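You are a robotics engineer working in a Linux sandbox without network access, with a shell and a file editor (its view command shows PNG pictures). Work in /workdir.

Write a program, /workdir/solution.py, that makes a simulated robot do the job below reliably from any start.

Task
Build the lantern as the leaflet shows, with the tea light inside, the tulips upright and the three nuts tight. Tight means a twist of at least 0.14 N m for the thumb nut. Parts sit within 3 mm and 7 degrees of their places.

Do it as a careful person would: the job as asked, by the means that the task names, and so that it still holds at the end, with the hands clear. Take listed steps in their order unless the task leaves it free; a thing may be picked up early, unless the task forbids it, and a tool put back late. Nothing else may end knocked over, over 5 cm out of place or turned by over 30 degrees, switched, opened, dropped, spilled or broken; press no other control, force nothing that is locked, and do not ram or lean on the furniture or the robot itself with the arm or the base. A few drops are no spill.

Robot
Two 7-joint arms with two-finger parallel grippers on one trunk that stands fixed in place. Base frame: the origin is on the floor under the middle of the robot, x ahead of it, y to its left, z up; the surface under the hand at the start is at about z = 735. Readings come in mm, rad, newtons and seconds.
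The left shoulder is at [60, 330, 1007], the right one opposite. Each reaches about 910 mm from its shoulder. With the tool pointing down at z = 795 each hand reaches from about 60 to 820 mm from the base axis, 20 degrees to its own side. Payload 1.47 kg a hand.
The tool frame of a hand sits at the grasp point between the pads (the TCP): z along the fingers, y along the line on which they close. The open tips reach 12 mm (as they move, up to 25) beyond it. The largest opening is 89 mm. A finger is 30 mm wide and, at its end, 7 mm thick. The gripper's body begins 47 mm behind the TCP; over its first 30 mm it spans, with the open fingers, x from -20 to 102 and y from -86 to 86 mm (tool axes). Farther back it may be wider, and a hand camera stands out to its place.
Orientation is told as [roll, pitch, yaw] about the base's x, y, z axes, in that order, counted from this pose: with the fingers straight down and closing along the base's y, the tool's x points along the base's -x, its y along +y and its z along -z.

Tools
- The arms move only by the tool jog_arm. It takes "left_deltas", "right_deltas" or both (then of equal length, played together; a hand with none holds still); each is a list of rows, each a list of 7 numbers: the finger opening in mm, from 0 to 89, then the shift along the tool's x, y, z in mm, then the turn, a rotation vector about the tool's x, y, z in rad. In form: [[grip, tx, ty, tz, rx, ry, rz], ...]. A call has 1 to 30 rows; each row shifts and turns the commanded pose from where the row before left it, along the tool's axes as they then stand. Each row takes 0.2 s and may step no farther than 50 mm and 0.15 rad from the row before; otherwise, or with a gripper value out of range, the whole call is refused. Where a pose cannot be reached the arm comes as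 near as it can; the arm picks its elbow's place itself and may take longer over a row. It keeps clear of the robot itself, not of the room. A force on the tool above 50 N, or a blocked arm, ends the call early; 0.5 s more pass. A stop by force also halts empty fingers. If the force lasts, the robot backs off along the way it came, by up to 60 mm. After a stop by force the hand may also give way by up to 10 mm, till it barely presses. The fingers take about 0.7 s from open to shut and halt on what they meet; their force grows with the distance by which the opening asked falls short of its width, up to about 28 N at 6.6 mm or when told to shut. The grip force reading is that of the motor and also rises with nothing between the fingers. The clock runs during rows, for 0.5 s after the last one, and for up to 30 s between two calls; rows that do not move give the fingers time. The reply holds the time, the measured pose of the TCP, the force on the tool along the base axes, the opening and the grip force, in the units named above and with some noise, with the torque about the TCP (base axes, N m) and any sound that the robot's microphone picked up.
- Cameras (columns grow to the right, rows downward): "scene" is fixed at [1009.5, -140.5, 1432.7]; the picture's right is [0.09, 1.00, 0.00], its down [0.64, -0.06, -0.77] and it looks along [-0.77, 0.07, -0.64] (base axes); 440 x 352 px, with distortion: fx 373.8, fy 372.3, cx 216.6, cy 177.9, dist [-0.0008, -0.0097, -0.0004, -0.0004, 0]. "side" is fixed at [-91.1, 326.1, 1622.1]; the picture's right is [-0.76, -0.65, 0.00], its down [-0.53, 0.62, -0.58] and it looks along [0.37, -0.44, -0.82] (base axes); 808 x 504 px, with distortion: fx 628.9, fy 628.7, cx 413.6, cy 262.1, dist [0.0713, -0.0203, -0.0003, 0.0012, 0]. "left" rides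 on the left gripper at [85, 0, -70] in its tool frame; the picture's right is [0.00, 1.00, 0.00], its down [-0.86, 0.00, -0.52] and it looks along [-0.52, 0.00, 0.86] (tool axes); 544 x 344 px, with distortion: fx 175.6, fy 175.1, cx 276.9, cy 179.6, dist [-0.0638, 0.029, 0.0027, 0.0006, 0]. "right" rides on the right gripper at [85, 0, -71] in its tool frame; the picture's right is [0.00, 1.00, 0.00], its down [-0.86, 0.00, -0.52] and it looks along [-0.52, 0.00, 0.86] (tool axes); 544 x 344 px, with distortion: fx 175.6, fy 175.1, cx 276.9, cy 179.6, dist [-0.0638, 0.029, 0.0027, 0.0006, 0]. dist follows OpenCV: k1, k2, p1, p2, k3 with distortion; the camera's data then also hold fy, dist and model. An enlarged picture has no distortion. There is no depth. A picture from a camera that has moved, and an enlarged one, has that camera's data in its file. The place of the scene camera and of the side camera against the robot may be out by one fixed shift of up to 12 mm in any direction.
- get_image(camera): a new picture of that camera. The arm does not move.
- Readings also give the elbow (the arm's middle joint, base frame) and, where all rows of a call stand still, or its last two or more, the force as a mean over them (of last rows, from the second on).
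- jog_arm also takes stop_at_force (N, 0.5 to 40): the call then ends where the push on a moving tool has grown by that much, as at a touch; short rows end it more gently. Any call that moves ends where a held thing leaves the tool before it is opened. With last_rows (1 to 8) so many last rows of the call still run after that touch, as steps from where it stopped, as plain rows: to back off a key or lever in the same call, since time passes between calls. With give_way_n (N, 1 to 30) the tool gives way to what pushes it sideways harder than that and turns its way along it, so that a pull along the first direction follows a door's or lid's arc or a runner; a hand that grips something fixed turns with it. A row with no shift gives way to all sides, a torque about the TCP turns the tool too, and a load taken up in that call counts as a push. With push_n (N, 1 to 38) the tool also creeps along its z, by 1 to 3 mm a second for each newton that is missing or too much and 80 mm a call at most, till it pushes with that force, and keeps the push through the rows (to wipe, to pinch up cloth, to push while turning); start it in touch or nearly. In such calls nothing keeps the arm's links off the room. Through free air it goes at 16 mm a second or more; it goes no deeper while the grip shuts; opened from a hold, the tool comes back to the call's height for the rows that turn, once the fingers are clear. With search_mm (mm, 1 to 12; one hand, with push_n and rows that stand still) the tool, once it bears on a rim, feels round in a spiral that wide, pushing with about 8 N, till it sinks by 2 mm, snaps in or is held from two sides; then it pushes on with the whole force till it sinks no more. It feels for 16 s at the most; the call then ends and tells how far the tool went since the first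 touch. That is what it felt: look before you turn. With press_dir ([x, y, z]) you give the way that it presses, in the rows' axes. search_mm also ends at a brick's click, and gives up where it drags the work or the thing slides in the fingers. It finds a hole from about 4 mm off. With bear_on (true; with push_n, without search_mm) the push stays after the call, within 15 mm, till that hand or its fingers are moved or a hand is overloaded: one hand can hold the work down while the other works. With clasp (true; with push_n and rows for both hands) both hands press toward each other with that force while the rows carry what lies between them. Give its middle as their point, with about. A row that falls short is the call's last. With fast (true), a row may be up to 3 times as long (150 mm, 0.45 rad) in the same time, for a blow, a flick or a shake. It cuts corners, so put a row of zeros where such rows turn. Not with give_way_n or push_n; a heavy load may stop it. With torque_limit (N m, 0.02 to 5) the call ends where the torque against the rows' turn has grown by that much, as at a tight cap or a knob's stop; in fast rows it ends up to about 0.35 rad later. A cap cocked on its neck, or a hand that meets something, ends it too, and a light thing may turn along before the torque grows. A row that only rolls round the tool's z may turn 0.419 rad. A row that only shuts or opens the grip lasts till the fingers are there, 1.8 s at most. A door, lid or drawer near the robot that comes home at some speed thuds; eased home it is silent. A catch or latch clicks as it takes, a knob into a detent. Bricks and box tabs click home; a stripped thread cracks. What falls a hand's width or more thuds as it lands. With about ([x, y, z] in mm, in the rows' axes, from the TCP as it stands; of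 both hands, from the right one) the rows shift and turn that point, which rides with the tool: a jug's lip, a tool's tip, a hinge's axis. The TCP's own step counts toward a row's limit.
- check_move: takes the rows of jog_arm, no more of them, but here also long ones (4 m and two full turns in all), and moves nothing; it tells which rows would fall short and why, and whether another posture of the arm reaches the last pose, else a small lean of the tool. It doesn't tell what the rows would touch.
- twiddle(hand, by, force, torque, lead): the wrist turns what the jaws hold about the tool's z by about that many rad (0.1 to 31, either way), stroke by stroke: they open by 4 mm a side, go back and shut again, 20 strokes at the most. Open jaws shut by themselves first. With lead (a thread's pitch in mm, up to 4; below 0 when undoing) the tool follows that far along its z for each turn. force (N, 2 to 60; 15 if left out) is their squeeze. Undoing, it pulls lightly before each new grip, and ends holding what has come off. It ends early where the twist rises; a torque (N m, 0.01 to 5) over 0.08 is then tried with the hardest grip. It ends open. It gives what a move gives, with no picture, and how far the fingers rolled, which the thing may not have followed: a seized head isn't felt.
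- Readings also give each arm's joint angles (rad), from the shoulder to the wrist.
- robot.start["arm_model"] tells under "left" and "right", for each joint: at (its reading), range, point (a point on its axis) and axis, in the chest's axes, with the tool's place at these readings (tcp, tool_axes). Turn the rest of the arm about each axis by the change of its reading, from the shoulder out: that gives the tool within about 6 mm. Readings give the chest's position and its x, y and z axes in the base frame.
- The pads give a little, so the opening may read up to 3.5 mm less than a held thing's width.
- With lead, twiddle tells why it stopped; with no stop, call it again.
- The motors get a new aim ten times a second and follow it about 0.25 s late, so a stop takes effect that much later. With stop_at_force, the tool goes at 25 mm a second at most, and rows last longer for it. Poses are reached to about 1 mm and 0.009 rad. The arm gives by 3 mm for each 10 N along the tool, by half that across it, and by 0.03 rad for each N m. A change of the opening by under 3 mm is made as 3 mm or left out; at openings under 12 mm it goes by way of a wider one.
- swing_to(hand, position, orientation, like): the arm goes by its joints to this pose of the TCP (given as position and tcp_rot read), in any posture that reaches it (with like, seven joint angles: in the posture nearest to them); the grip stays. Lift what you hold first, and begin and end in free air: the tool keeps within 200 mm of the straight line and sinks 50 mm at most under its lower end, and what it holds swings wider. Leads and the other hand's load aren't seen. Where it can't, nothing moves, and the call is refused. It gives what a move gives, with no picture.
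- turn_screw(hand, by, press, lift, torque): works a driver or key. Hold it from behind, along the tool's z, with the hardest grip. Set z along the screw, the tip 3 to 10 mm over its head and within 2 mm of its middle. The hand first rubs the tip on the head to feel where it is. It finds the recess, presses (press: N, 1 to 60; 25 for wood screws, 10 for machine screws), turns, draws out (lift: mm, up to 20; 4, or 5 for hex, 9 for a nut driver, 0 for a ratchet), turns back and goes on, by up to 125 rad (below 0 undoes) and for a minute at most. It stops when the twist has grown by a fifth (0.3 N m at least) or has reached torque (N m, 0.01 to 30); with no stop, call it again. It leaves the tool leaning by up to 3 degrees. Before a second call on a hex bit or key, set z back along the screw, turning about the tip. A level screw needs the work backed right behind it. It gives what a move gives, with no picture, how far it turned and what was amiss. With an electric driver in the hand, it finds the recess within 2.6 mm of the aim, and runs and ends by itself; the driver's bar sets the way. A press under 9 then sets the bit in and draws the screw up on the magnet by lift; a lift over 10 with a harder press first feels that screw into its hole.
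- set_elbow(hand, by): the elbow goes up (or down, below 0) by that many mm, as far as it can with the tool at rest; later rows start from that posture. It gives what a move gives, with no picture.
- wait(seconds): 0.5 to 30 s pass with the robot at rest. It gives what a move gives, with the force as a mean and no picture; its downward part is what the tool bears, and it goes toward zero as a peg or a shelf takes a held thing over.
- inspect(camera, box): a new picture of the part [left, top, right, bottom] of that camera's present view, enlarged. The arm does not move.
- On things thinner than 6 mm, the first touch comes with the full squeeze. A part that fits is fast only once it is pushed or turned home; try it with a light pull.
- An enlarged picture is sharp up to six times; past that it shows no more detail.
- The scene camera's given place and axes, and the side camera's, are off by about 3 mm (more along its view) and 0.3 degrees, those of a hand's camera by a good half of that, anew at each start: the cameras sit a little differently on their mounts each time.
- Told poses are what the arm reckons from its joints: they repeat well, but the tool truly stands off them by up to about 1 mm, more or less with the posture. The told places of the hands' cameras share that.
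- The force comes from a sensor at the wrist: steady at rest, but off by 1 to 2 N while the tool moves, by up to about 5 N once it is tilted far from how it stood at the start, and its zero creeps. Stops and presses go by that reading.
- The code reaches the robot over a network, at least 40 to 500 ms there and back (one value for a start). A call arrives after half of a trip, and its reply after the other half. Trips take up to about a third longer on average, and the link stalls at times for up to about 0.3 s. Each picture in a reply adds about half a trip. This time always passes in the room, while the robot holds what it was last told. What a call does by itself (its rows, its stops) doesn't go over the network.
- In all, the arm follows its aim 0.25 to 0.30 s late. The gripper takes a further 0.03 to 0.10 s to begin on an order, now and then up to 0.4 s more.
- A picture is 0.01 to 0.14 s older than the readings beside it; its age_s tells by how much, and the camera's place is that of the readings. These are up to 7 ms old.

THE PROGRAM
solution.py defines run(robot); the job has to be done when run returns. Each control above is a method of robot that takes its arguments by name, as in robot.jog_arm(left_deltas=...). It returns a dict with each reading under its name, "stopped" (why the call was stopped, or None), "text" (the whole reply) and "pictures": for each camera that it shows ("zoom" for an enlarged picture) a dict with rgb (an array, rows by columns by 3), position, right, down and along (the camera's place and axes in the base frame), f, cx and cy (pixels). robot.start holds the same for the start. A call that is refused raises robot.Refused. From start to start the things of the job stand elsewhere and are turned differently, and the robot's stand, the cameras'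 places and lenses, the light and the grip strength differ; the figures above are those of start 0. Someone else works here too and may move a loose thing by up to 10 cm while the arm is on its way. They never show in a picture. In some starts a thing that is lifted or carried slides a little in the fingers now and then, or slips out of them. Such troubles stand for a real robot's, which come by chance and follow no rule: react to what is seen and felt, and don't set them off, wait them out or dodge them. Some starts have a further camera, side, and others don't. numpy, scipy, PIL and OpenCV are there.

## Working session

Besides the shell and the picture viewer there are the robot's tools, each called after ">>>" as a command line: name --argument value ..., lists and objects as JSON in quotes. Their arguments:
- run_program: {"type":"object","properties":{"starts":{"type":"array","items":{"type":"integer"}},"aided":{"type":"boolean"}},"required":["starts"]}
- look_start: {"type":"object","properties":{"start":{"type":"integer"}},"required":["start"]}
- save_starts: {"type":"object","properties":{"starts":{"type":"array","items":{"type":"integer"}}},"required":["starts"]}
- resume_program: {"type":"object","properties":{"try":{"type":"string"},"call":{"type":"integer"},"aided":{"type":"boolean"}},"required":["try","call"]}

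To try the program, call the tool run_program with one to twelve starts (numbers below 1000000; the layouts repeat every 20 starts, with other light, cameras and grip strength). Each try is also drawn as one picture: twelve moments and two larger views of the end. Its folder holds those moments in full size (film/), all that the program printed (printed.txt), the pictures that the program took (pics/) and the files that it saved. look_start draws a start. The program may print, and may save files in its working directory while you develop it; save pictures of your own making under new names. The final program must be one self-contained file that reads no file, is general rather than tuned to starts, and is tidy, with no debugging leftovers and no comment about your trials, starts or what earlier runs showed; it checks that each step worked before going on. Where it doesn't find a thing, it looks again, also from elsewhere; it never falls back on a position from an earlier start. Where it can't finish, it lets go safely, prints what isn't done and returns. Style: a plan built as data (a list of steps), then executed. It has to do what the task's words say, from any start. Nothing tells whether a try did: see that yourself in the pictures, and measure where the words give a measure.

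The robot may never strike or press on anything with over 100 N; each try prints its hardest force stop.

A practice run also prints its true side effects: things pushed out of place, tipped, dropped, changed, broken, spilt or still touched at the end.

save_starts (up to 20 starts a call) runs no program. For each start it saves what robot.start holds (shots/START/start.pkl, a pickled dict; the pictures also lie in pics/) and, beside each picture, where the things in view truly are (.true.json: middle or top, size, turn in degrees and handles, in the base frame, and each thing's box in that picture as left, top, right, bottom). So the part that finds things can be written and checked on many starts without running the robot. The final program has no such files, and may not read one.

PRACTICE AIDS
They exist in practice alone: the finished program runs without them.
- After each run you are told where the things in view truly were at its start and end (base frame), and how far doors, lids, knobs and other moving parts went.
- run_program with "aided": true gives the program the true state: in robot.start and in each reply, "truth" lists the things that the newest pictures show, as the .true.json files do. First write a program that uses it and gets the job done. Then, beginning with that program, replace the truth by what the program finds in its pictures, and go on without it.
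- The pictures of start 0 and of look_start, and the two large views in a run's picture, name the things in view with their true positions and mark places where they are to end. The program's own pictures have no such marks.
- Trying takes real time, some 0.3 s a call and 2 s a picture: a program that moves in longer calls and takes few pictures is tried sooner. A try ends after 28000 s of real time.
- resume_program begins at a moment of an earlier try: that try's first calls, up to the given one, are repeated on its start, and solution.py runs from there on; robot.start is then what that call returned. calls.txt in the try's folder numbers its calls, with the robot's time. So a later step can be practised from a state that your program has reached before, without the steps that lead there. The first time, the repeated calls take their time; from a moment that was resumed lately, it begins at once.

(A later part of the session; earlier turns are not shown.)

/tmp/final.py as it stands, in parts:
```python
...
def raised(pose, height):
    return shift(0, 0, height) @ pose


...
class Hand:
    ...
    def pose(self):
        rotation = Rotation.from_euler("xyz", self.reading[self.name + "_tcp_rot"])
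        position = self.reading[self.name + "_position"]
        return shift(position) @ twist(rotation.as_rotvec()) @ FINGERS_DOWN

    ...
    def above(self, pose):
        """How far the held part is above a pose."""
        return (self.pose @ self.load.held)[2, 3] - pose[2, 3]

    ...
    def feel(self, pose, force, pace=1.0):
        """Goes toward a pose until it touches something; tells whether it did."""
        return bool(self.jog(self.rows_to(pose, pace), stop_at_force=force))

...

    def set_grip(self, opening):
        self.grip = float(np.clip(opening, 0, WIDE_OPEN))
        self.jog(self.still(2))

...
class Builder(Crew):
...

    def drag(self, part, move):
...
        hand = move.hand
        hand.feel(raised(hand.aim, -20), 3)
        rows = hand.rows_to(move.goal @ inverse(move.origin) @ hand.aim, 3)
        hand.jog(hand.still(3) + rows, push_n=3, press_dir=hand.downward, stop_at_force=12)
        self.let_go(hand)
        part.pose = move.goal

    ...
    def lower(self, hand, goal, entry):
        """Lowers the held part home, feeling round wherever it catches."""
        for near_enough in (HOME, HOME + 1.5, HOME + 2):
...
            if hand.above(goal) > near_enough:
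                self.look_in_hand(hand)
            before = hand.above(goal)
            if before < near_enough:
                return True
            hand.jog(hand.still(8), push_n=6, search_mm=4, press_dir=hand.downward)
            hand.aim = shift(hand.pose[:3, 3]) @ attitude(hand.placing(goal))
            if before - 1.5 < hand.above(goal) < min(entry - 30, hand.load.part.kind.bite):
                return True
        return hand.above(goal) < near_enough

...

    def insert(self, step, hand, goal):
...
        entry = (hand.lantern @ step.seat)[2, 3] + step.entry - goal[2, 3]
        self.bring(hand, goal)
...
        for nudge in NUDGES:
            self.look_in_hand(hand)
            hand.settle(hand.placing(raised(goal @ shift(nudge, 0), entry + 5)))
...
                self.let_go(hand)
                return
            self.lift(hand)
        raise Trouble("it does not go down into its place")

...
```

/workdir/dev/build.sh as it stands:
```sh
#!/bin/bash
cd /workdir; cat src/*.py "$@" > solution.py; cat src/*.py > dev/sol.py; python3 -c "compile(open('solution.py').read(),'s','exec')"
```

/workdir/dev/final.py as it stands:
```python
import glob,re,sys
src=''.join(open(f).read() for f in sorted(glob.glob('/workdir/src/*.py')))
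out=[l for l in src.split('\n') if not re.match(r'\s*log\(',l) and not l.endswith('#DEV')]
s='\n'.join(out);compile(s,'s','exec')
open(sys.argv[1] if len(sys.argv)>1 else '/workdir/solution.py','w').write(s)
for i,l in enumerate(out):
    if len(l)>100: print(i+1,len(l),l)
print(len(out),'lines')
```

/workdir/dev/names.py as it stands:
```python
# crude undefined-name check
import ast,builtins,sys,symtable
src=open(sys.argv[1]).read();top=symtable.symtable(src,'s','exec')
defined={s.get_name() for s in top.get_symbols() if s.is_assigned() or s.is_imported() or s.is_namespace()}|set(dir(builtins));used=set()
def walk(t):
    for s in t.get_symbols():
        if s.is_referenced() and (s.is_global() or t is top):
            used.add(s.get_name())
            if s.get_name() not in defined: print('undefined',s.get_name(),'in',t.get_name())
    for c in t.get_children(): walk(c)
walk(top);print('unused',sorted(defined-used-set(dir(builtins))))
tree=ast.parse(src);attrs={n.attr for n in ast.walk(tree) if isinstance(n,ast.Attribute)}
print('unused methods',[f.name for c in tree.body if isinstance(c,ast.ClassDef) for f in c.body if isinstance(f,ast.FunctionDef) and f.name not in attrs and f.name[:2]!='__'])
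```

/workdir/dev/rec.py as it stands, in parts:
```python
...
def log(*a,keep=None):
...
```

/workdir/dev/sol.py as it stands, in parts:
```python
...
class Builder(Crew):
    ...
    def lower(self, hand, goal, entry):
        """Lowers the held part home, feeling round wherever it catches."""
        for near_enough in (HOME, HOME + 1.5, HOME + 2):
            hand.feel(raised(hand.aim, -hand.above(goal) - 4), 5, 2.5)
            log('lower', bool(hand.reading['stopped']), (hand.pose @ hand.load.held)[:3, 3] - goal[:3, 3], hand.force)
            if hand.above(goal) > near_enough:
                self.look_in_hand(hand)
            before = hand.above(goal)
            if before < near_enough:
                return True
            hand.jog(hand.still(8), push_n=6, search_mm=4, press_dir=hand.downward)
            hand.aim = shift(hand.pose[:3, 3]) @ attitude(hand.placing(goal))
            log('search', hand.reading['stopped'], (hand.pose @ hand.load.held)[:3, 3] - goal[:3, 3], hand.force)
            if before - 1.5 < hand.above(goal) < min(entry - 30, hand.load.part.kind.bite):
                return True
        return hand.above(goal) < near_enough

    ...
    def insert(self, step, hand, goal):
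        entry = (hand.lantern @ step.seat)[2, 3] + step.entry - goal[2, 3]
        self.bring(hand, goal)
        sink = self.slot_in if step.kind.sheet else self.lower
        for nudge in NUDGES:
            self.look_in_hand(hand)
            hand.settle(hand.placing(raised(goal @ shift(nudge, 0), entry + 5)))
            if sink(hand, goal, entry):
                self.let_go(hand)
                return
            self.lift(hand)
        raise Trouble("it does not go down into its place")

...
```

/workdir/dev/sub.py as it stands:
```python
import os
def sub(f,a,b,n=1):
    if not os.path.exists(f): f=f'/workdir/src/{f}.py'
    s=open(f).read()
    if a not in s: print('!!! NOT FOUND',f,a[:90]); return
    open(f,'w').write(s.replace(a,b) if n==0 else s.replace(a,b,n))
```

```bash
cd /workdir && cat > /tmp/e6.py <<'E'
from sub import sub
sub('50_build','''            hand.feel(raised(hand.aim, -hand.above(goal) - 4), 5, 2.5)
            log('lower\'''','''            hand.sink(goal)
            log('lower\'''')
sub('50_build','''                hand.feel(raised(hand.aim, -hand.above(goal) - 4), 5, 2.5)
''','''                hand.sink(goal)
''')
sub('50_build','''        sink = self.slot_in if step.kind.sheet else self.lower
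''','''        goes_in = self.slot_in if step.kind.sheet else self.lower
''')
sub('50_build','if sink(hand, goal, entry):','if goes_in(hand, goal, entry):')
sub('50_build','''    def insert(self, step, hand, goal):
''','''    def insert(self, step, hand, goal):
        """Sets the held part in its place; where it catches, backs off and tries close by."""
''')
sub('50_build','''    def drag(self, part, move):
''','''    def drag(self, part, move):
        """Draws a part over the board under the shut finger tips."""
''')
sub('30_hand','''    def set_grip(self, opening):''','''    def sink(self, goal):
        """Takes the held part down till it touches, or a little past a pose."""
        depth = self.above(goal) + 4
        self.feel(raised(self.aim, -depth), 5, np.clip(depth / 25, 1.2, 2.5))

    def set_grip(self, opening):''')
E
dev/py /tmp/e6.py; python3 dev/final.py /tmp/final.py; python3 dev/names.py /tmp/final.py; python3 -m pyflakes /tmp/final.py 2>&1 | head; sed -n '/^class Builder/,/def fetch/p' /tmp/final.py; grep -n "log\b\|DEV\|truth\|true_\|\.force" /tmp/final.py
```

```text
2017 lines
unused ['SLOT', 'THREAD', 'TIGHTEN', 'corner', 'run', 'side']
unused methods []
python3.13: No module named pyflakes
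class Builder(Crew):
    """Carries out the steps of the plan."""

    def planner(self, part, step):
        return Planner(self.bench, self.hands, part, step.seat, self.tried)

    def take_aim(self, part, move):
        """The move, corrected by a look at the lantern from where the hand will come down."""
        hand = self.use(move.hand)
        self.travel(hand, self.bench.aloft(self.bench.lifted(part.kind, move.goal) @ move.grip))
        return replace(move, goal=self.register(hand) @ move.goal)

    def reach_for(self, part, move):
        """Brings the fingers to a part, after a last look that it is still there."""
        hand, kind = self.use(move.hand), part.kind
        part.pose = move.origin
        aloft, near, tool = move.approach(self.bench, kind)
        hand.set_grip(move.opening)
        self.travel(hand, aloft)
        hand.move(near)
        if not move.hold.edge_on and not lies_there(hand.look(part.middle, kind.size + 6), part):
            raise Trouble("it has been moved")
        if hand.feel(tool, 6, 5) and distance(hand.pose[:3, 3], tool[:3, 3]) > 4:
            raise Trouble("the fingers met something on their way down")

    def drag(self, part, move):
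        """Draws a part over the board under the shut finger tips."""
        hand = move.hand
        hand.feel(raised(hand.aim, -20), 3)
        rows = hand.rows_to(move.goal @ inverse(move.origin) @ hand.aim, 3)
        hand.jog(hand.still(3) + rows, push_n=3, press_dir=hand.downward, stop_at_force=12)
        self.let_go(hand)
        part.pose = move.goal

    def pick(self, part, move):
        """Shuts the fingers on a part and draws it up."""
        hand, width, tool = move.hand, move.hold.width, move.origin @ move.grip
        if self.bench.headroom(apply(tool, gripper_points(width))) < 0.5:
            hand.scrape_shut(width)
        else:
            hand.set_grip(0)
        if not max(0.4 * width, width - 4.5) < hand.opening < width + 2.5:
            raise Trouble("the fingers did not get hold of it")
        miss = inverse(hand.pose) @ tool
        miss = shift(miss[:3, 3] * (X + Z)) @ twist(rotation_vector(miss) * Y)
        hand.load = Load(part, move.hold, miss @ inverse(move.grip), hand.opening)
        self.bench.loose.remove(part)
        if not self.bench.on_lantern(part):
            self.bench.holders.append(part.holder)
        hand.move(raised(hand.aim, 25), pace=10)

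    def look_in_hand(self, hand):
        """Sees how the held part sits in the fingers now."""
        load, kind = hand.load, hand.load.part.kind
        thought = hand.pose @ load.held
        view = hand.look(apply(thought, kind.middle), kind.size + (20 if kind.sheet else 10))
        score, pose = locate_held(view, kind, thought, load.hold)
        if load.hold.edge_on:
            pose = raised(thought, -hand.above(pose))
        if score > (0.5 if load.hold.edge_on else 0.3):
            load.held = inverse(hand.pose) @ pose

    def lift(self, hand):
        hand.move(hand.placing(self.bench.lifted(hand.load.part.kind, hand.aim @ hand.load.held)))

    def bring(self, hand, goal):
        """Carries the held part to a place above its goal."""
        self.lift(hand)
        self.travel(hand, hand.placing(self.bench.lifted(hand.load.part.kind, goal)))

    def lower(self, hand, goal, entry):
        """Lowers the held part home, feeling round wherever it catches."""
        for near_enough in (HOME, HOME + 1.5, HOME + 2):
            hand.sink(goal)
            if hand.above(goal) > near_enough:
                self.look_in_hand(hand)
            before = hand.above(goal)
            if before < near_enough:
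                return True
            hand.jog(hand.still(8), push_n=6, search_mm=4, press_dir=hand.downward)
            hand.aim = shift(hand.pose[:3, 3]) @ attitude(hand.placing(goal))
            if before - 1.5 < hand.above(goal) < min(entry - 30, hand.load.part.kind.bite):
                return True
        return hand.above(goal) < near_enough

    def slot_in(self, hand, goal, entry):
        """Lowers a sheet, which would swivel if pressed; tells whether it is well in its slots."""
        if hand.feel(raised(hand.aim, -10), 3, 0.5) and hand.above(goal) > entry - 2:
            return False
        for _ in range(2):
            if hand.above(goal) > HOME:
                hand.sink(goal)
        if not hand.load.hold.edge_on:
            self.look_in_hand(hand)
        x, y, z = (hand.pose @ hand.load.held - goal)[:3, 3]
        return np.hypot(x, y) < 8 and z < max(8, entry - 50)

    def let_go(self, hand):
        hand.load = None
        hand.set_grip(hand.opening + RELEASE_ROOM)
        hand.move(hand.aim @ shift(0, 0, -40), pace=15)
        self.rise(hand)
        hand.set_grip(WIDE_OPEN)

    def put_down(self, hand, goal):
        kind = hand.load.part.kind
        self.bring(hand, goal)
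        hand.move(hand.placing(raised(goal, 15 + kind.bite)))
        hand.feel(hand.placing(raised(goal, -1)), 4, 3)
        self.let_go(hand)
        self.bench.loose.append(Part(kind, goal))

    def fetch(self, step):
```

```bash
cd /workdir && dev/build.sh && python3 dev/final.py && rm -rf dev/keep/src_026 && cp -r src dev/keep/src_026 && cp solution.py dev/keep/final_026.py; df -h /workdir | tail -1; du -sh runs
```

```text
2017 lines
/dev/vda        252G  7.3G   74G   9% /
5.4G	runs
```

>>> run_program --starts '[1004,1006,1008,1009,1011,1012,1013,1014,1015,1018]'

```text
start 1004: the program ran to its end; ended at 2183 s after 1010 calls; force stops 0; side effects: none; picture: runs/026_start1004/film.png
truly, at the start (base frame, mm): candle cup middle [430.0, -102.0, 753.0], turned -90.0 degrees; tea light middle [401.0, 83.0, 757.0], turned -94.0 degrees; corner post middle [430.0, 178.0, 789.0], turned -90.0 degrees; corner post middle [450.0, 228.0, 789.0], turned -90.0 degrees; corner post middle [515.0, 178.0, 789.0], turned -90.0 degrees; corner post middle [535.0, 228.0, 789.0], turned -90.0 degrees; corner post middle [600.0, 178.0, 789.0], turned -90.0 degrees; corner post middle [620.0, 228.0, 789.0], turned -90.0 degrees; blue tulip panel middle [436.0, 298.0, 786.0], turned -90.0 degrees; yellow tulip panel middle [456.0, 378.0, 786.0], turned -90.0 degrees; blue tulip panel middle [541.0, 378.0, 786.0], turned -90.0 degrees; yellow tulip panel middle [521.0, 298.0, 786.0], turned -90.0 degrees; blue tulip panel middle [606.0, 298.0, 786.0], turned -90.0 degrees; yellow tulip panel middle [626.0, 378.0, 786.0], turned -90.0 degrees; top ring middle [604.0, -130.0, 751.0], turned 172.0 degrees; lantern roof middle [600.0, -343.0,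 772.0], turned -38.0 degrees
truly, at the end (base frame, mm): candle cup middle [570.0, 48.0, 805.0], turned -65.0 degrees; tea light middle [570.0, 48.0, 811.0], turned -107.0 degrees; corner post middle [624.0, 18.0, 805.0], turned -92.0 degrees; corner post middle [625.0, 80.0, 805.0], turned -91.0 degrees; corner post middle [516.0, 79.0, 805.0], turned -90.0 degrees; corner post middle [517.0, 18.0, 805.0], turned -147.0 degrees; corner post middle [570.0, 111.0, 805.0], turned -28.0 degrees; corner post middle [571.0, -13.0, 805.0], turned -149.0 degrees; blue tulip panel middle [597.0, 3.0, 806.0], turned -150.0 degrees; yellow tulip panel middle [625.0, 48.0, 806.0], turned -90.0 degrees; blue tulip panel middle [597.0, 96.0, 806.0], turned -30.0 degrees; yellow tulip panel middle [543.0, 94.0, 806.0], turned -150.0 degrees; blue tulip panel middle [516.0, 49.0, 806.0], turned -90.0 degrees; yellow tulip panel middle [544.0, 2.0, 806.0], turned -30.0 degrees; top ring middle [570.0, 50.0, 851.0], turned 150.0 degrees; lantern roof middle [571.0, 49.0, 873.0], turned 7.0 degrees

start 1006: the program ran to its end; ended at 2041 s after 981 calls; force stops 0; side effects: none; picture: runs/026_start1006/film.png
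truly, at the start (base frame, mm): candle cup middle [269.0, 116.0, 751.0], turned -27.0 degrees; tea light middle [337.0, 60.0, 757.0], turned 24.0 degrees; corner post middle [330.0, 178.0, 789.0], turned -90.0 degrees; corner post middle [350.0, 228.0, 789.0], turned -90.0 degrees; corner post middle [415.0, 178.0, 789.0], turned -90.0 degrees; corner post middle [435.0, 228.0, 789.0], turned -90.0 degrees; corner post middle [500.0, 178.0, 789.0], turned -90.0 degrees; corner post middle [520.0, 228.0, 789.0], turned -90.0 degrees; blue tulip panel middle [336.0, 298.0, 786.0], turned -90.0 degrees; yellow tulip panel middle [356.0, 378.0, 786.0], turned -90.0 degrees; blue tulip panel middle [441.0, 378.0, 786.0], turned -90.0 degrees; yellow tulip panel middle [421.0, 298.0, 786.0], turned -90.0 degrees; blue tulip panel middle [506.0, 298.0, 786.0], turned -90.0 degrees; yellow tulip panel middle [526.0, 378.0, 786.0], turned -90.0 degrees; top ring middle [480.0, -147.0, 751.0], turned -90.0 degrees; lantern roof middle [461.0, -384.0, 767.0], turned -169.0 degrees
truly, at the end (base frame, mm): candle cup middle [470.0, 48.0, 805.0], turned -67.0 degrees; tea light middle [470.0, 47.0, 811.0], turned -6.0 degrees; corner post middle [523.0, 18.0, 805.0], turned -88.0 degrees; corner post middle [523.0, 80.0, 805.0], turned -150.0 degrees; corner post middle [415.0, 80.0, 805.0], turned -90.0 degrees; corner post middle [416.0, 17.0, 805.0], turned -149.0 degrees; corner post middle [469.0, 111.0, 805.0], turned -90.0 degrees; corner post middle [470.0, -14.0, 805.0], turned -150.0 degrees; blue tulip panel middle [497.0, 2.0, 806.0], turned -149.0 degrees; yellow tulip panel middle [523.0, 48.0, 806.0], turned -90.0 degrees; blue tulip panel middle [496.0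, 96.0, 806.0], turned -30.0 degrees; yellow tulip panel middle [443.0, 95.0, 806.0], turned -150.0 degrees; blue tulip panel middle [415.0, 48.0, 806.0], turned -90.0 degrees; yellow tulip panel middle [443.0, 1.0, 806.0], turned -30.0 degrees; top ring middle [470.0, 48.0, 851.0], turned -90.0 degrees; lantern roof middle [470.0, 49.0, 873.0], turned -82.0 degrees

start 1008: the program ran to its end; ended at 2445 s after 1244 calls; force stops 0; side effects: none; picture: runs/026_start1008/film.png
truly, at the start (base frame, mm): candle cup middle [290.0, -60.0, 753.0], turned -18.0 degrees; tea light middle [298.0, 146.0, 757.0], turned 135.0 degrees; corner post middle [330.0, 228.0, 789.0], turned -90.0 degrees; corner post middle [350.0, 278.0, 789.0], turned -90.0 degrees; corner post middle [415.0, 228.0, 789.0], turned -90.0 degrees; corner post middle [435.0, 278.0, 789.0], turned -90.0 degrees; corner post middle [500.0, 228.0, 789.0], turned -90.0 degrees; corner post middle [520.0, 278.0, 789.0], turned -90.0 degrees; blue tulip panel middle [336.0, 348.0, 786.0], turned -90.0 degrees; yellow tulip panel middle [356.0, 428.0, 786.0], turned -90.0 degrees; blue tulip panel middle [441.0, 428.0, 786.0], turned -90.0 degrees; yellow tulip panel middle [421.0, 348.0, 786.0], turned -90.0 degrees; blue tulip panel middle [506.0, 348.0, 786.0], turned -90.0 degrees; yellow tulip panel middle [526.0, 428.0, 786.0], turned -90.0 degrees; top ring middle [480.0, -97.0, 751.0], turned -90.0 degrees; lantern roof middle [521.0, -314.0, 770.0], turned 126.0 degrees
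truly, at the end (base frame, mm): candle cup middle [471.0, 98.0, 805.0], turned -15.0 degrees; tea light middle [471.0, 98.0, 811.0], turned 114.0 degrees; corner post middle [524.0, 67.0, 805.0], turned -91.0 degrees; corner post middle [525.0, 129.0, 805.0], turned -89.0 degrees; corner post middle [417.0, 130.0, 805.0], turned -90.0 degrees; corner post middle [417.0, 68.0, 805.0], turned -149.0 degrees; corner post middle [471.0, 161.0, 805.0], turned -30.0 degrees; corner post middle [471.0, 37.0, 805.0], turned -150.0 degrees; blue tulip panel middle [417.0, 98.0, 806.0], turned -90.0 degrees; yellow tulip panel middle [525.0, 97.0, 806.0], turned -90.0 degrees; blue tulip panel middle [498.0, 52.0, 806.0], turned -151.0 degrees; yellow tulip panel middle [444.0, 145.0, 806.0], turned -150.0 degrees; blue tulip panel middle [498.0, 145.0, 806.0], turned -30.0 degrees; yellow tulip panel middle [445.0, 52.0, 806.0], turned -30.0 degrees; top ring middle [471.0, 99.0, 851.0], turned -90.0 degrees; lantern roof middle [471.0, 98.0, 873.0], turned -177.0 degrees
blue panel 3: it slipped out of the fingers
blue panel 3: it is not in its place
nut 1 on its rod: the fingers did not get hold of it

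start 1009: the program ran to its end; ended at 2254 s after 1023 calls; force stops 0; side effects: none; picture: runs/026_start1009/film.png
truly, at the start (base frame, mm): candle cup middle [280.0, -152.0, 753.0], turned -90.0 degrees; tea light middle [290.0, -51.0, 757.0], turned -175.0 degrees; corner post middle [280.0, 128.0, 789.0], turned -90.0 degrees; corner post middle [300.0, 178.0, 789.0], turned -90.0 degrees; corner post middle [365.0, 128.0, 789.0], turned -90.0 degrees; corner post middle [385.0, 178.0, 789.0], turned -90.0 degrees; corner post middle [450.0, 128.0, 789.0], turned -90.0 degrees; corner post middle [470.0, 178.0, 789.0], turned -90.0 degrees; blue tulip panel middle [286.0, 248.0, 786.0], turned -90.0 degrees; yellow tulip panel middle [306.0, 328.0, 786.0], turned -90.0 degrees; blue tulip panel middle [391.0, 328.0, 786.0], turned -90.0 degrees; yellow tulip panel middle [371.0, 248.0, 786.0], turned -90.0 degrees; blue tulip panel middle [456.0, 248.0, 786.0], turned -90.0 degrees; yellow tulip panel middle [476.0, 328.0, 786.0], turned -90.0 degrees; top ring middle [393.0, -186.0, 751.0], turned 97.0 degrees; lantern roof middle [308.0, -417.0, 769.0], turned -14.0 degrees
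truly, at the end (base frame, mm): candle cup middle [420.0, -2.0, 805.0], turned -15.0 degrees; tea light middle [420.0, -3.0, 811.0], turned -115.0 degrees; corner post middle [474.0, -32.0, 805.0], turned -92.0 degrees; corner post middle [474.0, 30.0, 805.0], turned -90.0 degrees; corner post middle [366.0, 30.0, 805.0], turned -93.0 degrees; corner post middle [366.0, -33.0, 805.0], turned -146.0 degrees; corner post middle [420.0, 61.0, 805.0], turned -88.0 degrees; corner post middle [420.0, -63.0, 805.0], turned -149.0 degrees; blue tulip panel middle [447.0, -47.0, 806.0], turned -149.0 degrees; yellow tulip panel middle [474.0, -1.0, 806.0], turned -90.0 degrees; blue tulip panel middle [447.0, 45.0, 806.0], turned -30.0 degrees; yellow tulip panel middle [393.0, 45.0, 806.0], turned -150.0 degrees; blue tulip panel middle [365.0, -2.0, 806.0], turned -90.0 degrees; yellow tulip panel middle [394.0, -48.0, 806.0], turned -30.0 degrees; top ring middle [420.0, -1.0, 851.0], turned 90.0 degrees; lantern roof middle [421.0, -1.0, 873.0], turned 34.0 degrees
cup on the pedestal: it has been moved

start 1011: the program ran to its end; ended at 1950 s after 1042 calls; force stops 0; side effects: none; picture: runs/026_start1011/film.png
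truly, at the start (base frame, mm): candle cup middle [380.0, -102.0, 753.0], turned -90.0 degrees; tea light middle [393.0, 1.0, 757.0], turned -80.0 degrees; corner post middle [380.0, 178.0, 789.0], turned -90.0 degrees; corner post middle [400.0, 228.0, 789.0], turned -90.0 degrees; corner post middle [465.0, 178.0, 789.0], turned -90.0 degrees; corner post middle [485.0, 228.0, 789.0], turned -90.0 degrees; corner post middle [550.0, 178.0, 789.0], turned -90.0 degrees; corner post middle [570.0, 228.0, 789.0], turned -90.0 degrees; blue tulip panel middle [386.0, 298.0, 786.0], turned -90.0 degrees; yellow tulip panel middle [406.0, 378.0, 786.0], turned -90.0 degrees; blue tulip panel middle [491.0, 378.0, 786.0], turned -90.0 degrees; yellow tulip panel middle [471.0, 298.0, 786.0], turned -90.0 degrees; blue tulip panel middle [556.0, 298.0, 786.0], turned -90.0 degrees; yellow tulip panel middle [576.0, 378.0, 786.0], turned -90.0 degrees; top ring middle [530.0, -147.0, 751.0], turned -90.0 degrees; lantern roof middle [544.0, -328.0, 772.0], turned -109.0 degrees
truly, at the end (base frame, mm): candle cup middle [521.0, 48.0, 805.0], turned -94.0 degrees; tea light middle [521.0, 48.0, 811.0], turned -5.0 degrees; corner post middle [574.0, 18.0, 805.0], turned -92.0 degrees; corner post middle [574.0, 80.0, 805.0], turned -150.0 degrees; corner post middle [467.0, 80.0, 805.0], turned -90.0 degrees; corner post middle [467.0, 18.0, 805.0], turned -149.0 degrees; corner post middle [521.0, 110.0, 805.0], turned -89.0 degrees; corner post middle [521.0, -13.0, 805.0], turned -150.0 degrees; blue tulip panel middle [547.0, 2.0, 806.0], turned -150.0 degrees; yellow tulip panel middle [575.0, 50.0, 806.0], turned -90.0 degrees; blue tulip panel middle [548.0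, 95.0, 806.0], turned -30.0 degrees; yellow tulip panel middle [494.0, 95.0, 806.0], turned -151.0 degrees; blue tulip panel middle [467.0, 49.0, 806.0], turned -90.0 degrees; yellow tulip panel middle [494.0, 2.0, 806.0], turned -30.0 degrees; top ring middle [521.0, 49.0, 851.0], turned -90.0 degrees; lantern roof middle [520.0, 49.0, 873.0], turned -143.0 degrees
roof: it slipped out of the fingers
roof: it is not in its place

start 1012: the program ran to its end; ended at 2245 s after 973 calls; force stops 0; side effects: none; picture: runs/026_start1012/film.png
truly, at the start (base frame, mm): candle cup middle [218.0, -21.0, 750.0], turned 68.0 degrees; tea light middle [246.0, 62.0, 757.0], turned 64.0 degrees; corner post middle [280.0, 228.0, 789.0], turned -90.0 degrees; corner post middle [300.0, 278.0, 789.0], turned -90.0 degrees; corner post middle [365.0, 228.0, 789.0], turned -90.0 degrees; corner post middle [385.0, 278.0, 789.0], turned -90.0 degrees; corner post middle [450.0, 228.0, 789.0], turned -90.0 degrees; corner post middle [470.0, 278.0, 789.0], turned -90.0 degrees; blue tulip panel middle [286.0, 348.0, 786.0], turned -90.0 degrees; yellow tulip panel middle [306.0, 428.0, 786.0], turned -90.0 degrees; blue tulip panel middle [391.0, 428.0, 786.0], turned -90.0 degrees; yellow tulip panel middle [371.0, 348.0, 786.0], turned -90.0 degrees; blue tulip panel middle [456.0, 348.0, 786.0], turned -90.0 degrees; yellow tulip panel middle [476.0, 428.0, 786.0], turned -90.0 degrees; top ring middle [430.0, -97.0, 751.0], turned -90.0 degrees; lantern roof middle [405.0, -237.0, 772.0], turned -90.0 degrees
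truly, at the end (base frame, mm): candle cup middle [421.0, 99.0, 805.0], turned 128.0 degrees; tea light middle [421.0, 98.0, 811.0], turned 56.0 degrees; corner post middle [475.0, 68.0, 805.0], turned -91.0 degrees; corner post middle [475.0, 130.0, 805.0], turned -152.0 degrees; corner post middle [368.0, 130.0, 805.0], turned -90.0 degrees; corner post middle [367.0, 68.0, 805.0], turned -151.0 degrees; corner post middle [421.0, 161.0, 805.0], turned -87.0 degrees; corner post middle [421.0, 37.0, 805.0], turned -151.0 degrees; blue tulip panel middle [449.0, 146.0, 806.0], turned -30.0 degrees; yellow tulip panel middle [475.0, 99.0, 806.0], turned -90.0 degrees; blue tulip panel middle [448.0, 53.0, 806.0], turned -150.0 degrees; yellow tulip panel middle [395.0, 145.0, 806.0], turned -150.0 degrees; blue tulip panel middle [368.0, 100.0, 806.0], turned -91.0 degrees; yellow tulip panel middle [395.0, 53.0, 806.0], turned -29.0 degrees; top ring middle [421.0, 99.0, 851.0], turned -91.0 degrees; lantern roof middle [421.0, 99.0, 873.0], turned -60.0 degrees

start 1013: the program ran to its end; ended at 2222 s after 1141 calls; force stops 0; side effects: none; picture: runs/026_start1013/film.png
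truly, at the start (base frame, mm): candle cup middle [367.0, -143.0, 753.0], turned -164.0 degrees; tea light middle [294.0, -19.0, 757.0], turned -92.0 degrees; corner post middle [330.0, 128.0, 789.0], turned -90.0 degrees; corner post middle [350.0, 178.0, 789.0], turned -90.0 degrees; corner post middle [415.0, 128.0, 789.0], turned -90.0 degrees; corner post middle [435.0, 178.0, 789.0], turned -90.0 degrees; corner post middle [500.0, 128.0, 789.0], turned -90.0 degrees; corner post middle [520.0, 178.0, 789.0], turned -90.0 degrees; blue tulip panel middle [336.0, 248.0, 786.0], turned -90.0 degrees; yellow tulip panel middle [356.0, 328.0, 786.0], turned -90.0 degrees; blue tulip panel middle [441.0, 328.0, 786.0], turned -90.0 degrees; yellow tulip panel middle [421.0, 248.0, 786.0], turned -90.0 degrees; blue tulip panel middle [506.0, 248.0, 786.0], turned -90.0 degrees; yellow tulip panel middle [526.0, 328.0, 786.0], turned -90.0 degrees; top ring middle [476.0, -214.0, 751.0], turned 92.0 degrees; lantern roof middle [496.0, -418.0, 769.0], turned -4.0 degrees
truly, at the end (base frame, mm): candle cup middle [471.0, -3.0, 805.0], turned -134.0 degrees; tea light middle [470.0, -4.0, 811.0], turned -99.0 degrees; corner post middle [524.0, -34.0, 805.0], turned -91.0 degrees; corner post middle [525.0, 28.0, 805.0], turned -91.0 degrees; corner post middle [417.0, 29.0, 805.0], turned -88.0 degrees; corner post middle [417.0, -34.0, 805.0], turned -150.0 degrees; corner post middle [471.0, 60.0, 805.0], turned -90.0 degrees; corner post middle [470.0, -64.0, 805.0], turned -149.0 degrees; blue tulip panel middle [497.0, -49.0, 806.0], turned -150.0 degrees; yellow tulip panel middle [445.0, 45.0, 806.0], turned 30.0 degrees; blue tulip panel middle [498.0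, 44.0, 806.0], turned -30.0 degrees; yellow tulip panel middle [524.0, -3.0, 806.0], turned -90.0 degrees; blue tulip panel middle [417.0, -3.0, 806.0], turned -90.0 degrees; yellow tulip panel middle [444.0, -49.0, 806.0], turned -30.0 degrees; top ring middle [471.0, -2.0, 851.0], turned 90.0 degrees; lantern roof middle [471.0, -4.0, 873.0], turned 89.0 degrees
yellow panel 1: it slipped out of the fingers
yellow panel 1: it is not in its place
nut 2 on its rod: it has been moved
roof: it slipped out of the fingers
roof: it is not in its place

start 1014: the program ran to its end; ended at 1826 s after 957 calls; force stops 0; side effects: none; picture: runs/026_start1014/film.png
truly, at the start (base frame, mm): candle cup middle [327.0, 73.0, 753.0], turned -113.0 degrees; tea light middle [398.0, 69.0, 757.0], turned -73.0 degrees; corner post middle [380.0, 228.0, 789.0], turned -90.0 degrees; corner post middle [400.0, 278.0, 789.0], turned -90.0 degrees; corner post middle [465.0, 228.0, 789.0], turned -90.0 degrees; corner post middle [485.0, 278.0, 789.0], turned -90.0 degrees; corner post middle [550.0, 228.0, 789.0], turned -90.0 degrees; corner post middle [570.0, 278.0, 789.0], turned -90.0 degrees; blue tulip panel middle [386.0, 348.0, 786.0], turned -90.0 degrees; yellow tulip panel middle [406.0, 428.0, 786.0], turned -90.0 degrees; blue tulip panel middle [491.0, 428.0, 786.0], turned -90.0 degrees; yellow tulip panel middle [471.0, 348.0, 786.0], turned -90.0 degrees; blue tulip panel middle [556.0, 348.0, 786.0], turned -90.0 degrees; yellow tulip panel middle [576.0, 428.0, 786.0], turned -90.0 degrees; top ring middle [530.0, -97.0, 751.0], turned -90.0 degrees; lantern roof middle [581.0, -262.0, 772.0], turned -27.0 degrees
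truly, at the end (base frame, mm): candle cup middle [520.0, 97.0, 805.0], turned -150.0 degrees; tea light middle [520.0, 96.0, 811.0], turned -103.0 degrees; corner post middle [574.0, 67.0, 805.0], turned -90.0 degrees; corner post middle [573.0, 129.0, 805.0], turned -88.0 degrees; corner post middle [466.0, 128.0, 805.0], turned -90.0 degrees; corner post middle [466.0, 66.0, 805.0], turned -150.0 degrees; corner post middle [519.0, 159.0, 805.0], turned -150.0 degrees; corner post middle [520.0, 36.0, 805.0], turned -151.0 degrees; blue tulip panel middle [546.0, 144.0, 806.0], turned -30.0 degrees; yellow tulip panel middle [574.0, 98.0, 806.0], turned -90.0 degrees; blue tulip panel middle [547.0, 51.0, 806.0], turned -150.0 degrees; yellow tulip panel middle [492.0, 143.0, 806.0], turned 30.0 degrees; blue tulip panel middle [465.0, 97.0, 806.0], turned -90.0 degrees; yellow tulip panel middle [493.0, 51.0, 806.0], turned -30.0 degrees; top ring middle [519.0, 98.0, 851.0], turned -90.0 degrees; lantern roof middle [520.0, 97.0, 873.0], turned 3.0 degrees

start 1015: the program ran to its end; ended at 2905 s after 1430 calls; force stops 0; side effects: none; picture: runs/026_start1015/film.png
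truly, at the start (base frame, mm): candle cup middle [303.0, -193.0, 753.0], turned -7.0 degrees; tea light middle [345.0, -29.0, 757.0], turned 118.0 degrees; corner post middle [330.0, 78.0, 789.0], turned -90.0 degrees; corner post middle [350.0, 128.0, 789.0], turned -90.0 degrees; corner post middle [415.0, 78.0, 789.0], turned -90.0 degrees; corner post middle [435.0, 128.0, 789.0], turned -90.0 degrees; corner post middle [500.0, 78.0, 789.0], turned -90.0 degrees; corner post middle [520.0, 128.0, 789.0], turned -90.0 degrees; blue tulip panel middle [336.0, 198.0, 786.0], turned -90.0 degrees; yellow tulip panel middle [356.0, 278.0, 786.0], turned -90.0 degrees; blue tulip panel middle [441.0, 278.0, 786.0], turned -90.0 degrees; yellow tulip panel middle [421.0, 198.0, 786.0], turned -90.0 degrees; blue tulip panel middle [506.0, 198.0, 786.0], turned -90.0 degrees; yellow tulip panel middle [526.0, 278.0, 786.0], turned -90.0 degrees; top ring middle [480.0, -247.0, 751.0], turned -90.0 degrees; lantern roof middle [463.0, -416.0, 772.0], turned 8.0 degrees
truly, at the end (base frame, mm): candle cup middle [470.0, -51.0, 805.0], turned 8.0 degrees; tea light middle [470.0, -50.0, 811.0], turned 162.0 degrees; corner post middle [524.0, -21.0, 805.0], turned -91.0 degrees; corner post middle [524.0, -83.0, 805.0], turned -150.0 degrees; corner post middle [417.0, -20.0, 805.0], turned -90.0 degrees; corner post middle [416.0, -82.0, 805.0], turned -90.0 degrees; corner post middle [470.0, 11.0, 805.0], turned -90.0 degrees; corner post middle [470.0, -114.0, 805.0], turned -152.0 degrees; blue tulip panel middle [497.0, -5.0, 806.0], turned -30.0 degrees; yellow tulip panel middle [524.0, -53.0, 806.0], turned -90.0 degrees; blue tulip panel middle [416.0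, -51.0, 806.0], turned -91.0 degrees; yellow tulip panel middle [444.0, -4.0, 806.0], turned -150.0 degrees; blue tulip panel middle [497.0, -99.0, 806.0], turned -150.0 degrees; yellow tulip panel middle [443.0, -97.0, 806.0], turned -31.0 degrees; top ring middle [470.0, -51.0, 851.0], turned -91.0 degrees; lantern roof middle [470.0, -52.0, 873.0], turned 22.0 degrees
post 5: it slipped out of the fingers
post 5: it is not in its place
post 6: the arm cannot swing there (it found no way there; nothing moved)
blue panel 2: it slipped out of the fingers
blue panel 2: it slipped out of the fingers
blue panel 2: it slipped out of the fingers
blue panel 2: it is not in its place
nut 3 on its rod: it has been moved
roof: it slipped out of the fingers
roof: it is not in its place

start 1018: the program ran to its end; ended at 1952 s after 994 calls; force stops 0; side effects: none; picture: runs/026_start1018/film.png
truly, at the start (base frame, mm): candle cup middle [219.0, -17.0, 751.0], turned -176.0 degrees; tea light middle [318.0, -133.0, 757.0], turned 29.0 degrees; corner post middle [280.0, 128.0, 789.0], turned -90.0 degrees; corner post middle [300.0, 178.0, 789.0], turned -90.0 degrees; corner post middle [365.0, 128.0, 789.0], turned -90.0 degrees; corner post middle [385.0, 178.0, 789.0], turned -90.0 degrees; corner post middle [450.0, 128.0, 789.0], turned -90.0 degrees; corner post middle [470.0, 178.0, 789.0], turned -90.0 degrees; blue tulip panel middle [286.0, 248.0, 786.0], turned -90.0 degrees; yellow tulip panel middle [306.0, 328.0, 786.0], turned -90.0 degrees; blue tulip panel middle [391.0, 328.0, 786.0], turned -90.0 degrees; yellow tulip panel middle [371.0, 248.0, 786.0], turned -90.0 degrees; blue tulip panel middle [456.0, 248.0,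 786.0], turned -90.0 degrees; yellow tulip panel middle [476.0, 328.0, 786.0], turned -90.0 degrees; top ring middle [430.0, -197.0, 751.0], turned -90.0 degrees; lantern roof middle [405.0, -337.0, 772.0], turned -90.0 degrees
truly, at the end (base frame, mm): candle cup middle [420.0, -2.0, 805.0], turned -86.0 degrees; tea light middle [420.0, -1.0, 811.0], turned 30.0 degrees; corner post middle [473.0, -32.0, 805.0], turned -89.0 degrees; corner post middle [473.0, 30.0, 805.0], turned -92.0 degrees; corner post middle [366.0, 30.0, 805.0], turned -90.0 degrees; corner post middle [366.0, -33.0, 805.0], turned -149.0 degrees; corner post middle [419.0, 61.0, 805.0], turned -90.0 degrees; corner post middle [419.0, -63.0, 805.0], turned -152.0 degrees; blue tulip panel middle [446.0, -48.0, 806.0], turned -150.0 degrees; yellow tulip panel middle [472.0, 0.0, 806.0], turned -90.0 degrees; blue tulip panel middle [446.0, 46.0, 806.0], turned -30.0 degrees; yellow tulip panel middle [393.0, 45.0, 806.0], turned -150.0 degrees; blue tulip panel middle [366.0, -2.0, 806.0], turned -90.0 degrees; yellow tulip panel middle [393.0, -48.0, 806.0], turned -30.0 degrees; top ring middle [420.0, -1.0, 851.0], turned -90.0 degrees; lantern roof middle [420.0, -2.0, 873.0], turned -45.0 degrees
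```

```bash
cd /workdir; cmp solution.py dev/keep/final_026.py && echo same; ls runs | tail -15; ls runs/026_start1004*; ls runs/026_start1004*/film; ls runs/026_start1004*/pics | tail -12; cat runs/026_start1004*/printed.txt | tail -20
```

```text
same
023_start45
023_start53
024_start0
025_start44
025_start56
026_start1004
026_start1006
026_start1008
026_start1009
026_start1011
026_start1012
026_start1013
026_start1014
026_start1015
026_start1018
calls.txt
film
film.png
pics
printed.txt
solution.py
00_0s.png
01_45s.png
02_91s.png
03_151s.png
04_292s.png
05_451s.png
06_740s.png
07_913s.png
08_1133s.png
09_1394s.png
10_1751s.png
11_2183s.png
968_zoom.json
968_zoom.png
985_zoom.json
985_zoom.png
988_zoom.json
988_zoom.png
991_zoom.json
991_zoom.png
993_zoom.json
993_zoom.png
995_zoom.json
995_zoom.png
```

```bash
cd /workdir; for d in runs/026_*; do echo == $d; grep -i twiddle $d/calls.txt | cut -c1-330; done; cat dev/mont.py
```

```text
== runs/026_start1004
910 1645.3 s twiddle
912 1695.8 s twiddle
914 1750.9 s twiddle
935 1826.5 s twiddle
937 1877.1 s twiddle
939 1933.1 s twiddle
958 2005.2 s twiddle
960 2055.2 s twiddle
962 2111.0 s twiddle
== runs/026_start1006
881 1493.1 s twiddle
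883 1543.5 s twiddle
885 1600.5 s twiddle
906 1675.4 s twiddle
908 1725.7 s twiddle
910 1783.2 s twiddle
929 1856.6 s twiddle
931 1907.1 s twiddle
933 1963.9 s twiddle
== runs/026_start1008
1140 1914.0 s twiddle
1142 1963.3 s twiddle
1144 2018.5 s twiddle
1165 2089.1 s twiddle
1167 2138.3 s twiddle
1169 2194.3 s twiddle
1188 2265.5 s twiddle
1190 2314.6 s twiddle
1192 2370.3 s twiddle
== runs/026_start1009
922 1708.9 s twiddle
924 1759.1 s twiddle
926 1816.6 s twiddle
947 1892.3 s twiddle
949 1941.7 s twiddle
951 1997.7 s twiddle
972 2073.0 s twiddle
974 2122.3 s twiddle
976 2178.1 s twiddle
== runs/026_start1011
872 1337.1 s twiddle
874 1386.5 s twiddle
876 1441.9 s twiddle
899 1513.7 s twiddle
901 1562.2 s twiddle
903 1617.3 s twiddle
922 1688.1 s twiddle
924 1738.0 s twiddle
926 1794.5 s twiddle
== runs/026_start1012
873 1678.6 s twiddle
875 1728.7 s twiddle
877 1786.2 s twiddle
898 1864.5 s twiddle
900 1915.2 s twiddle
902 1971.8 s twiddle
921 2050.7 s twiddle
923 2101.9 s twiddle
925 2160.4 s twiddle
== runs/026_start1013
970 1584.6 s twiddle
972 1635.3 s twiddle
974 1692.8 s twiddle
995 1765.9 s twiddle
997 1815.9 s twiddle
999 1872.1 s twiddle
1018 1941.9 s twiddle
1020 1992.3 s twiddle
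1022 2049.0 s twiddle
== runs/026_start1014
853 1297.0 s twiddle
855 1345.8 s twiddle
857 1402.5 s twiddle
882 1477.2 s twiddle
884 1526.8 s twiddle
886 1584.1 s twiddle
905 1655.9 s twiddle
907 1706.2 s twiddle
909 1762.5 s twiddle
== runs/026_start1015
1260 2278.5 s twiddle
1262 2328.5 s twiddle
1264 2383.0 s twiddle
1285 2457.7 s twiddle
1287 2507.4 s twiddle
1289 2563.0 s twiddle
1308 2636.9 s twiddle
1310 2685.7 s twiddle
1312 2740.3 s twiddle
== runs/026_start1018
895 1433.5 s twiddle
897 1482.9 s twiddle
899 1539.0 s twiddle
920 1611.0 s twiddle
922 1660.4 s twiddle
924 1717.0 s twiddle
943 1785.8 s twiddle
945 1835.2 s twiddle
947 1889.8 s twiddle
import sys
from PIL import Image
# usage: mont.py out cols rot scale files...
out,cols,rot,sc=sys.argv[1],int(sys.argv[2]),int(sys.argv[3]),float(sys.argv[4])
ims=[Image.open(f).convert('RGB').rotate(rot,expand=True) for f in sys.argv[5:]]
ims=[i.resize((int(i.width*sc),int(i.height*sc)),Image.LANCZOS) for i in ims]
w=max(i.width for i in ims);h=max(i.height for i in ims)
W=Image.new('RGB',(w*cols,h*((len(ims)+cols-1)//cols)))
for k,i in enumerate(ims): W.paste(i,((k%cols)*w,(k//cols)*h))
W.save(out)
```

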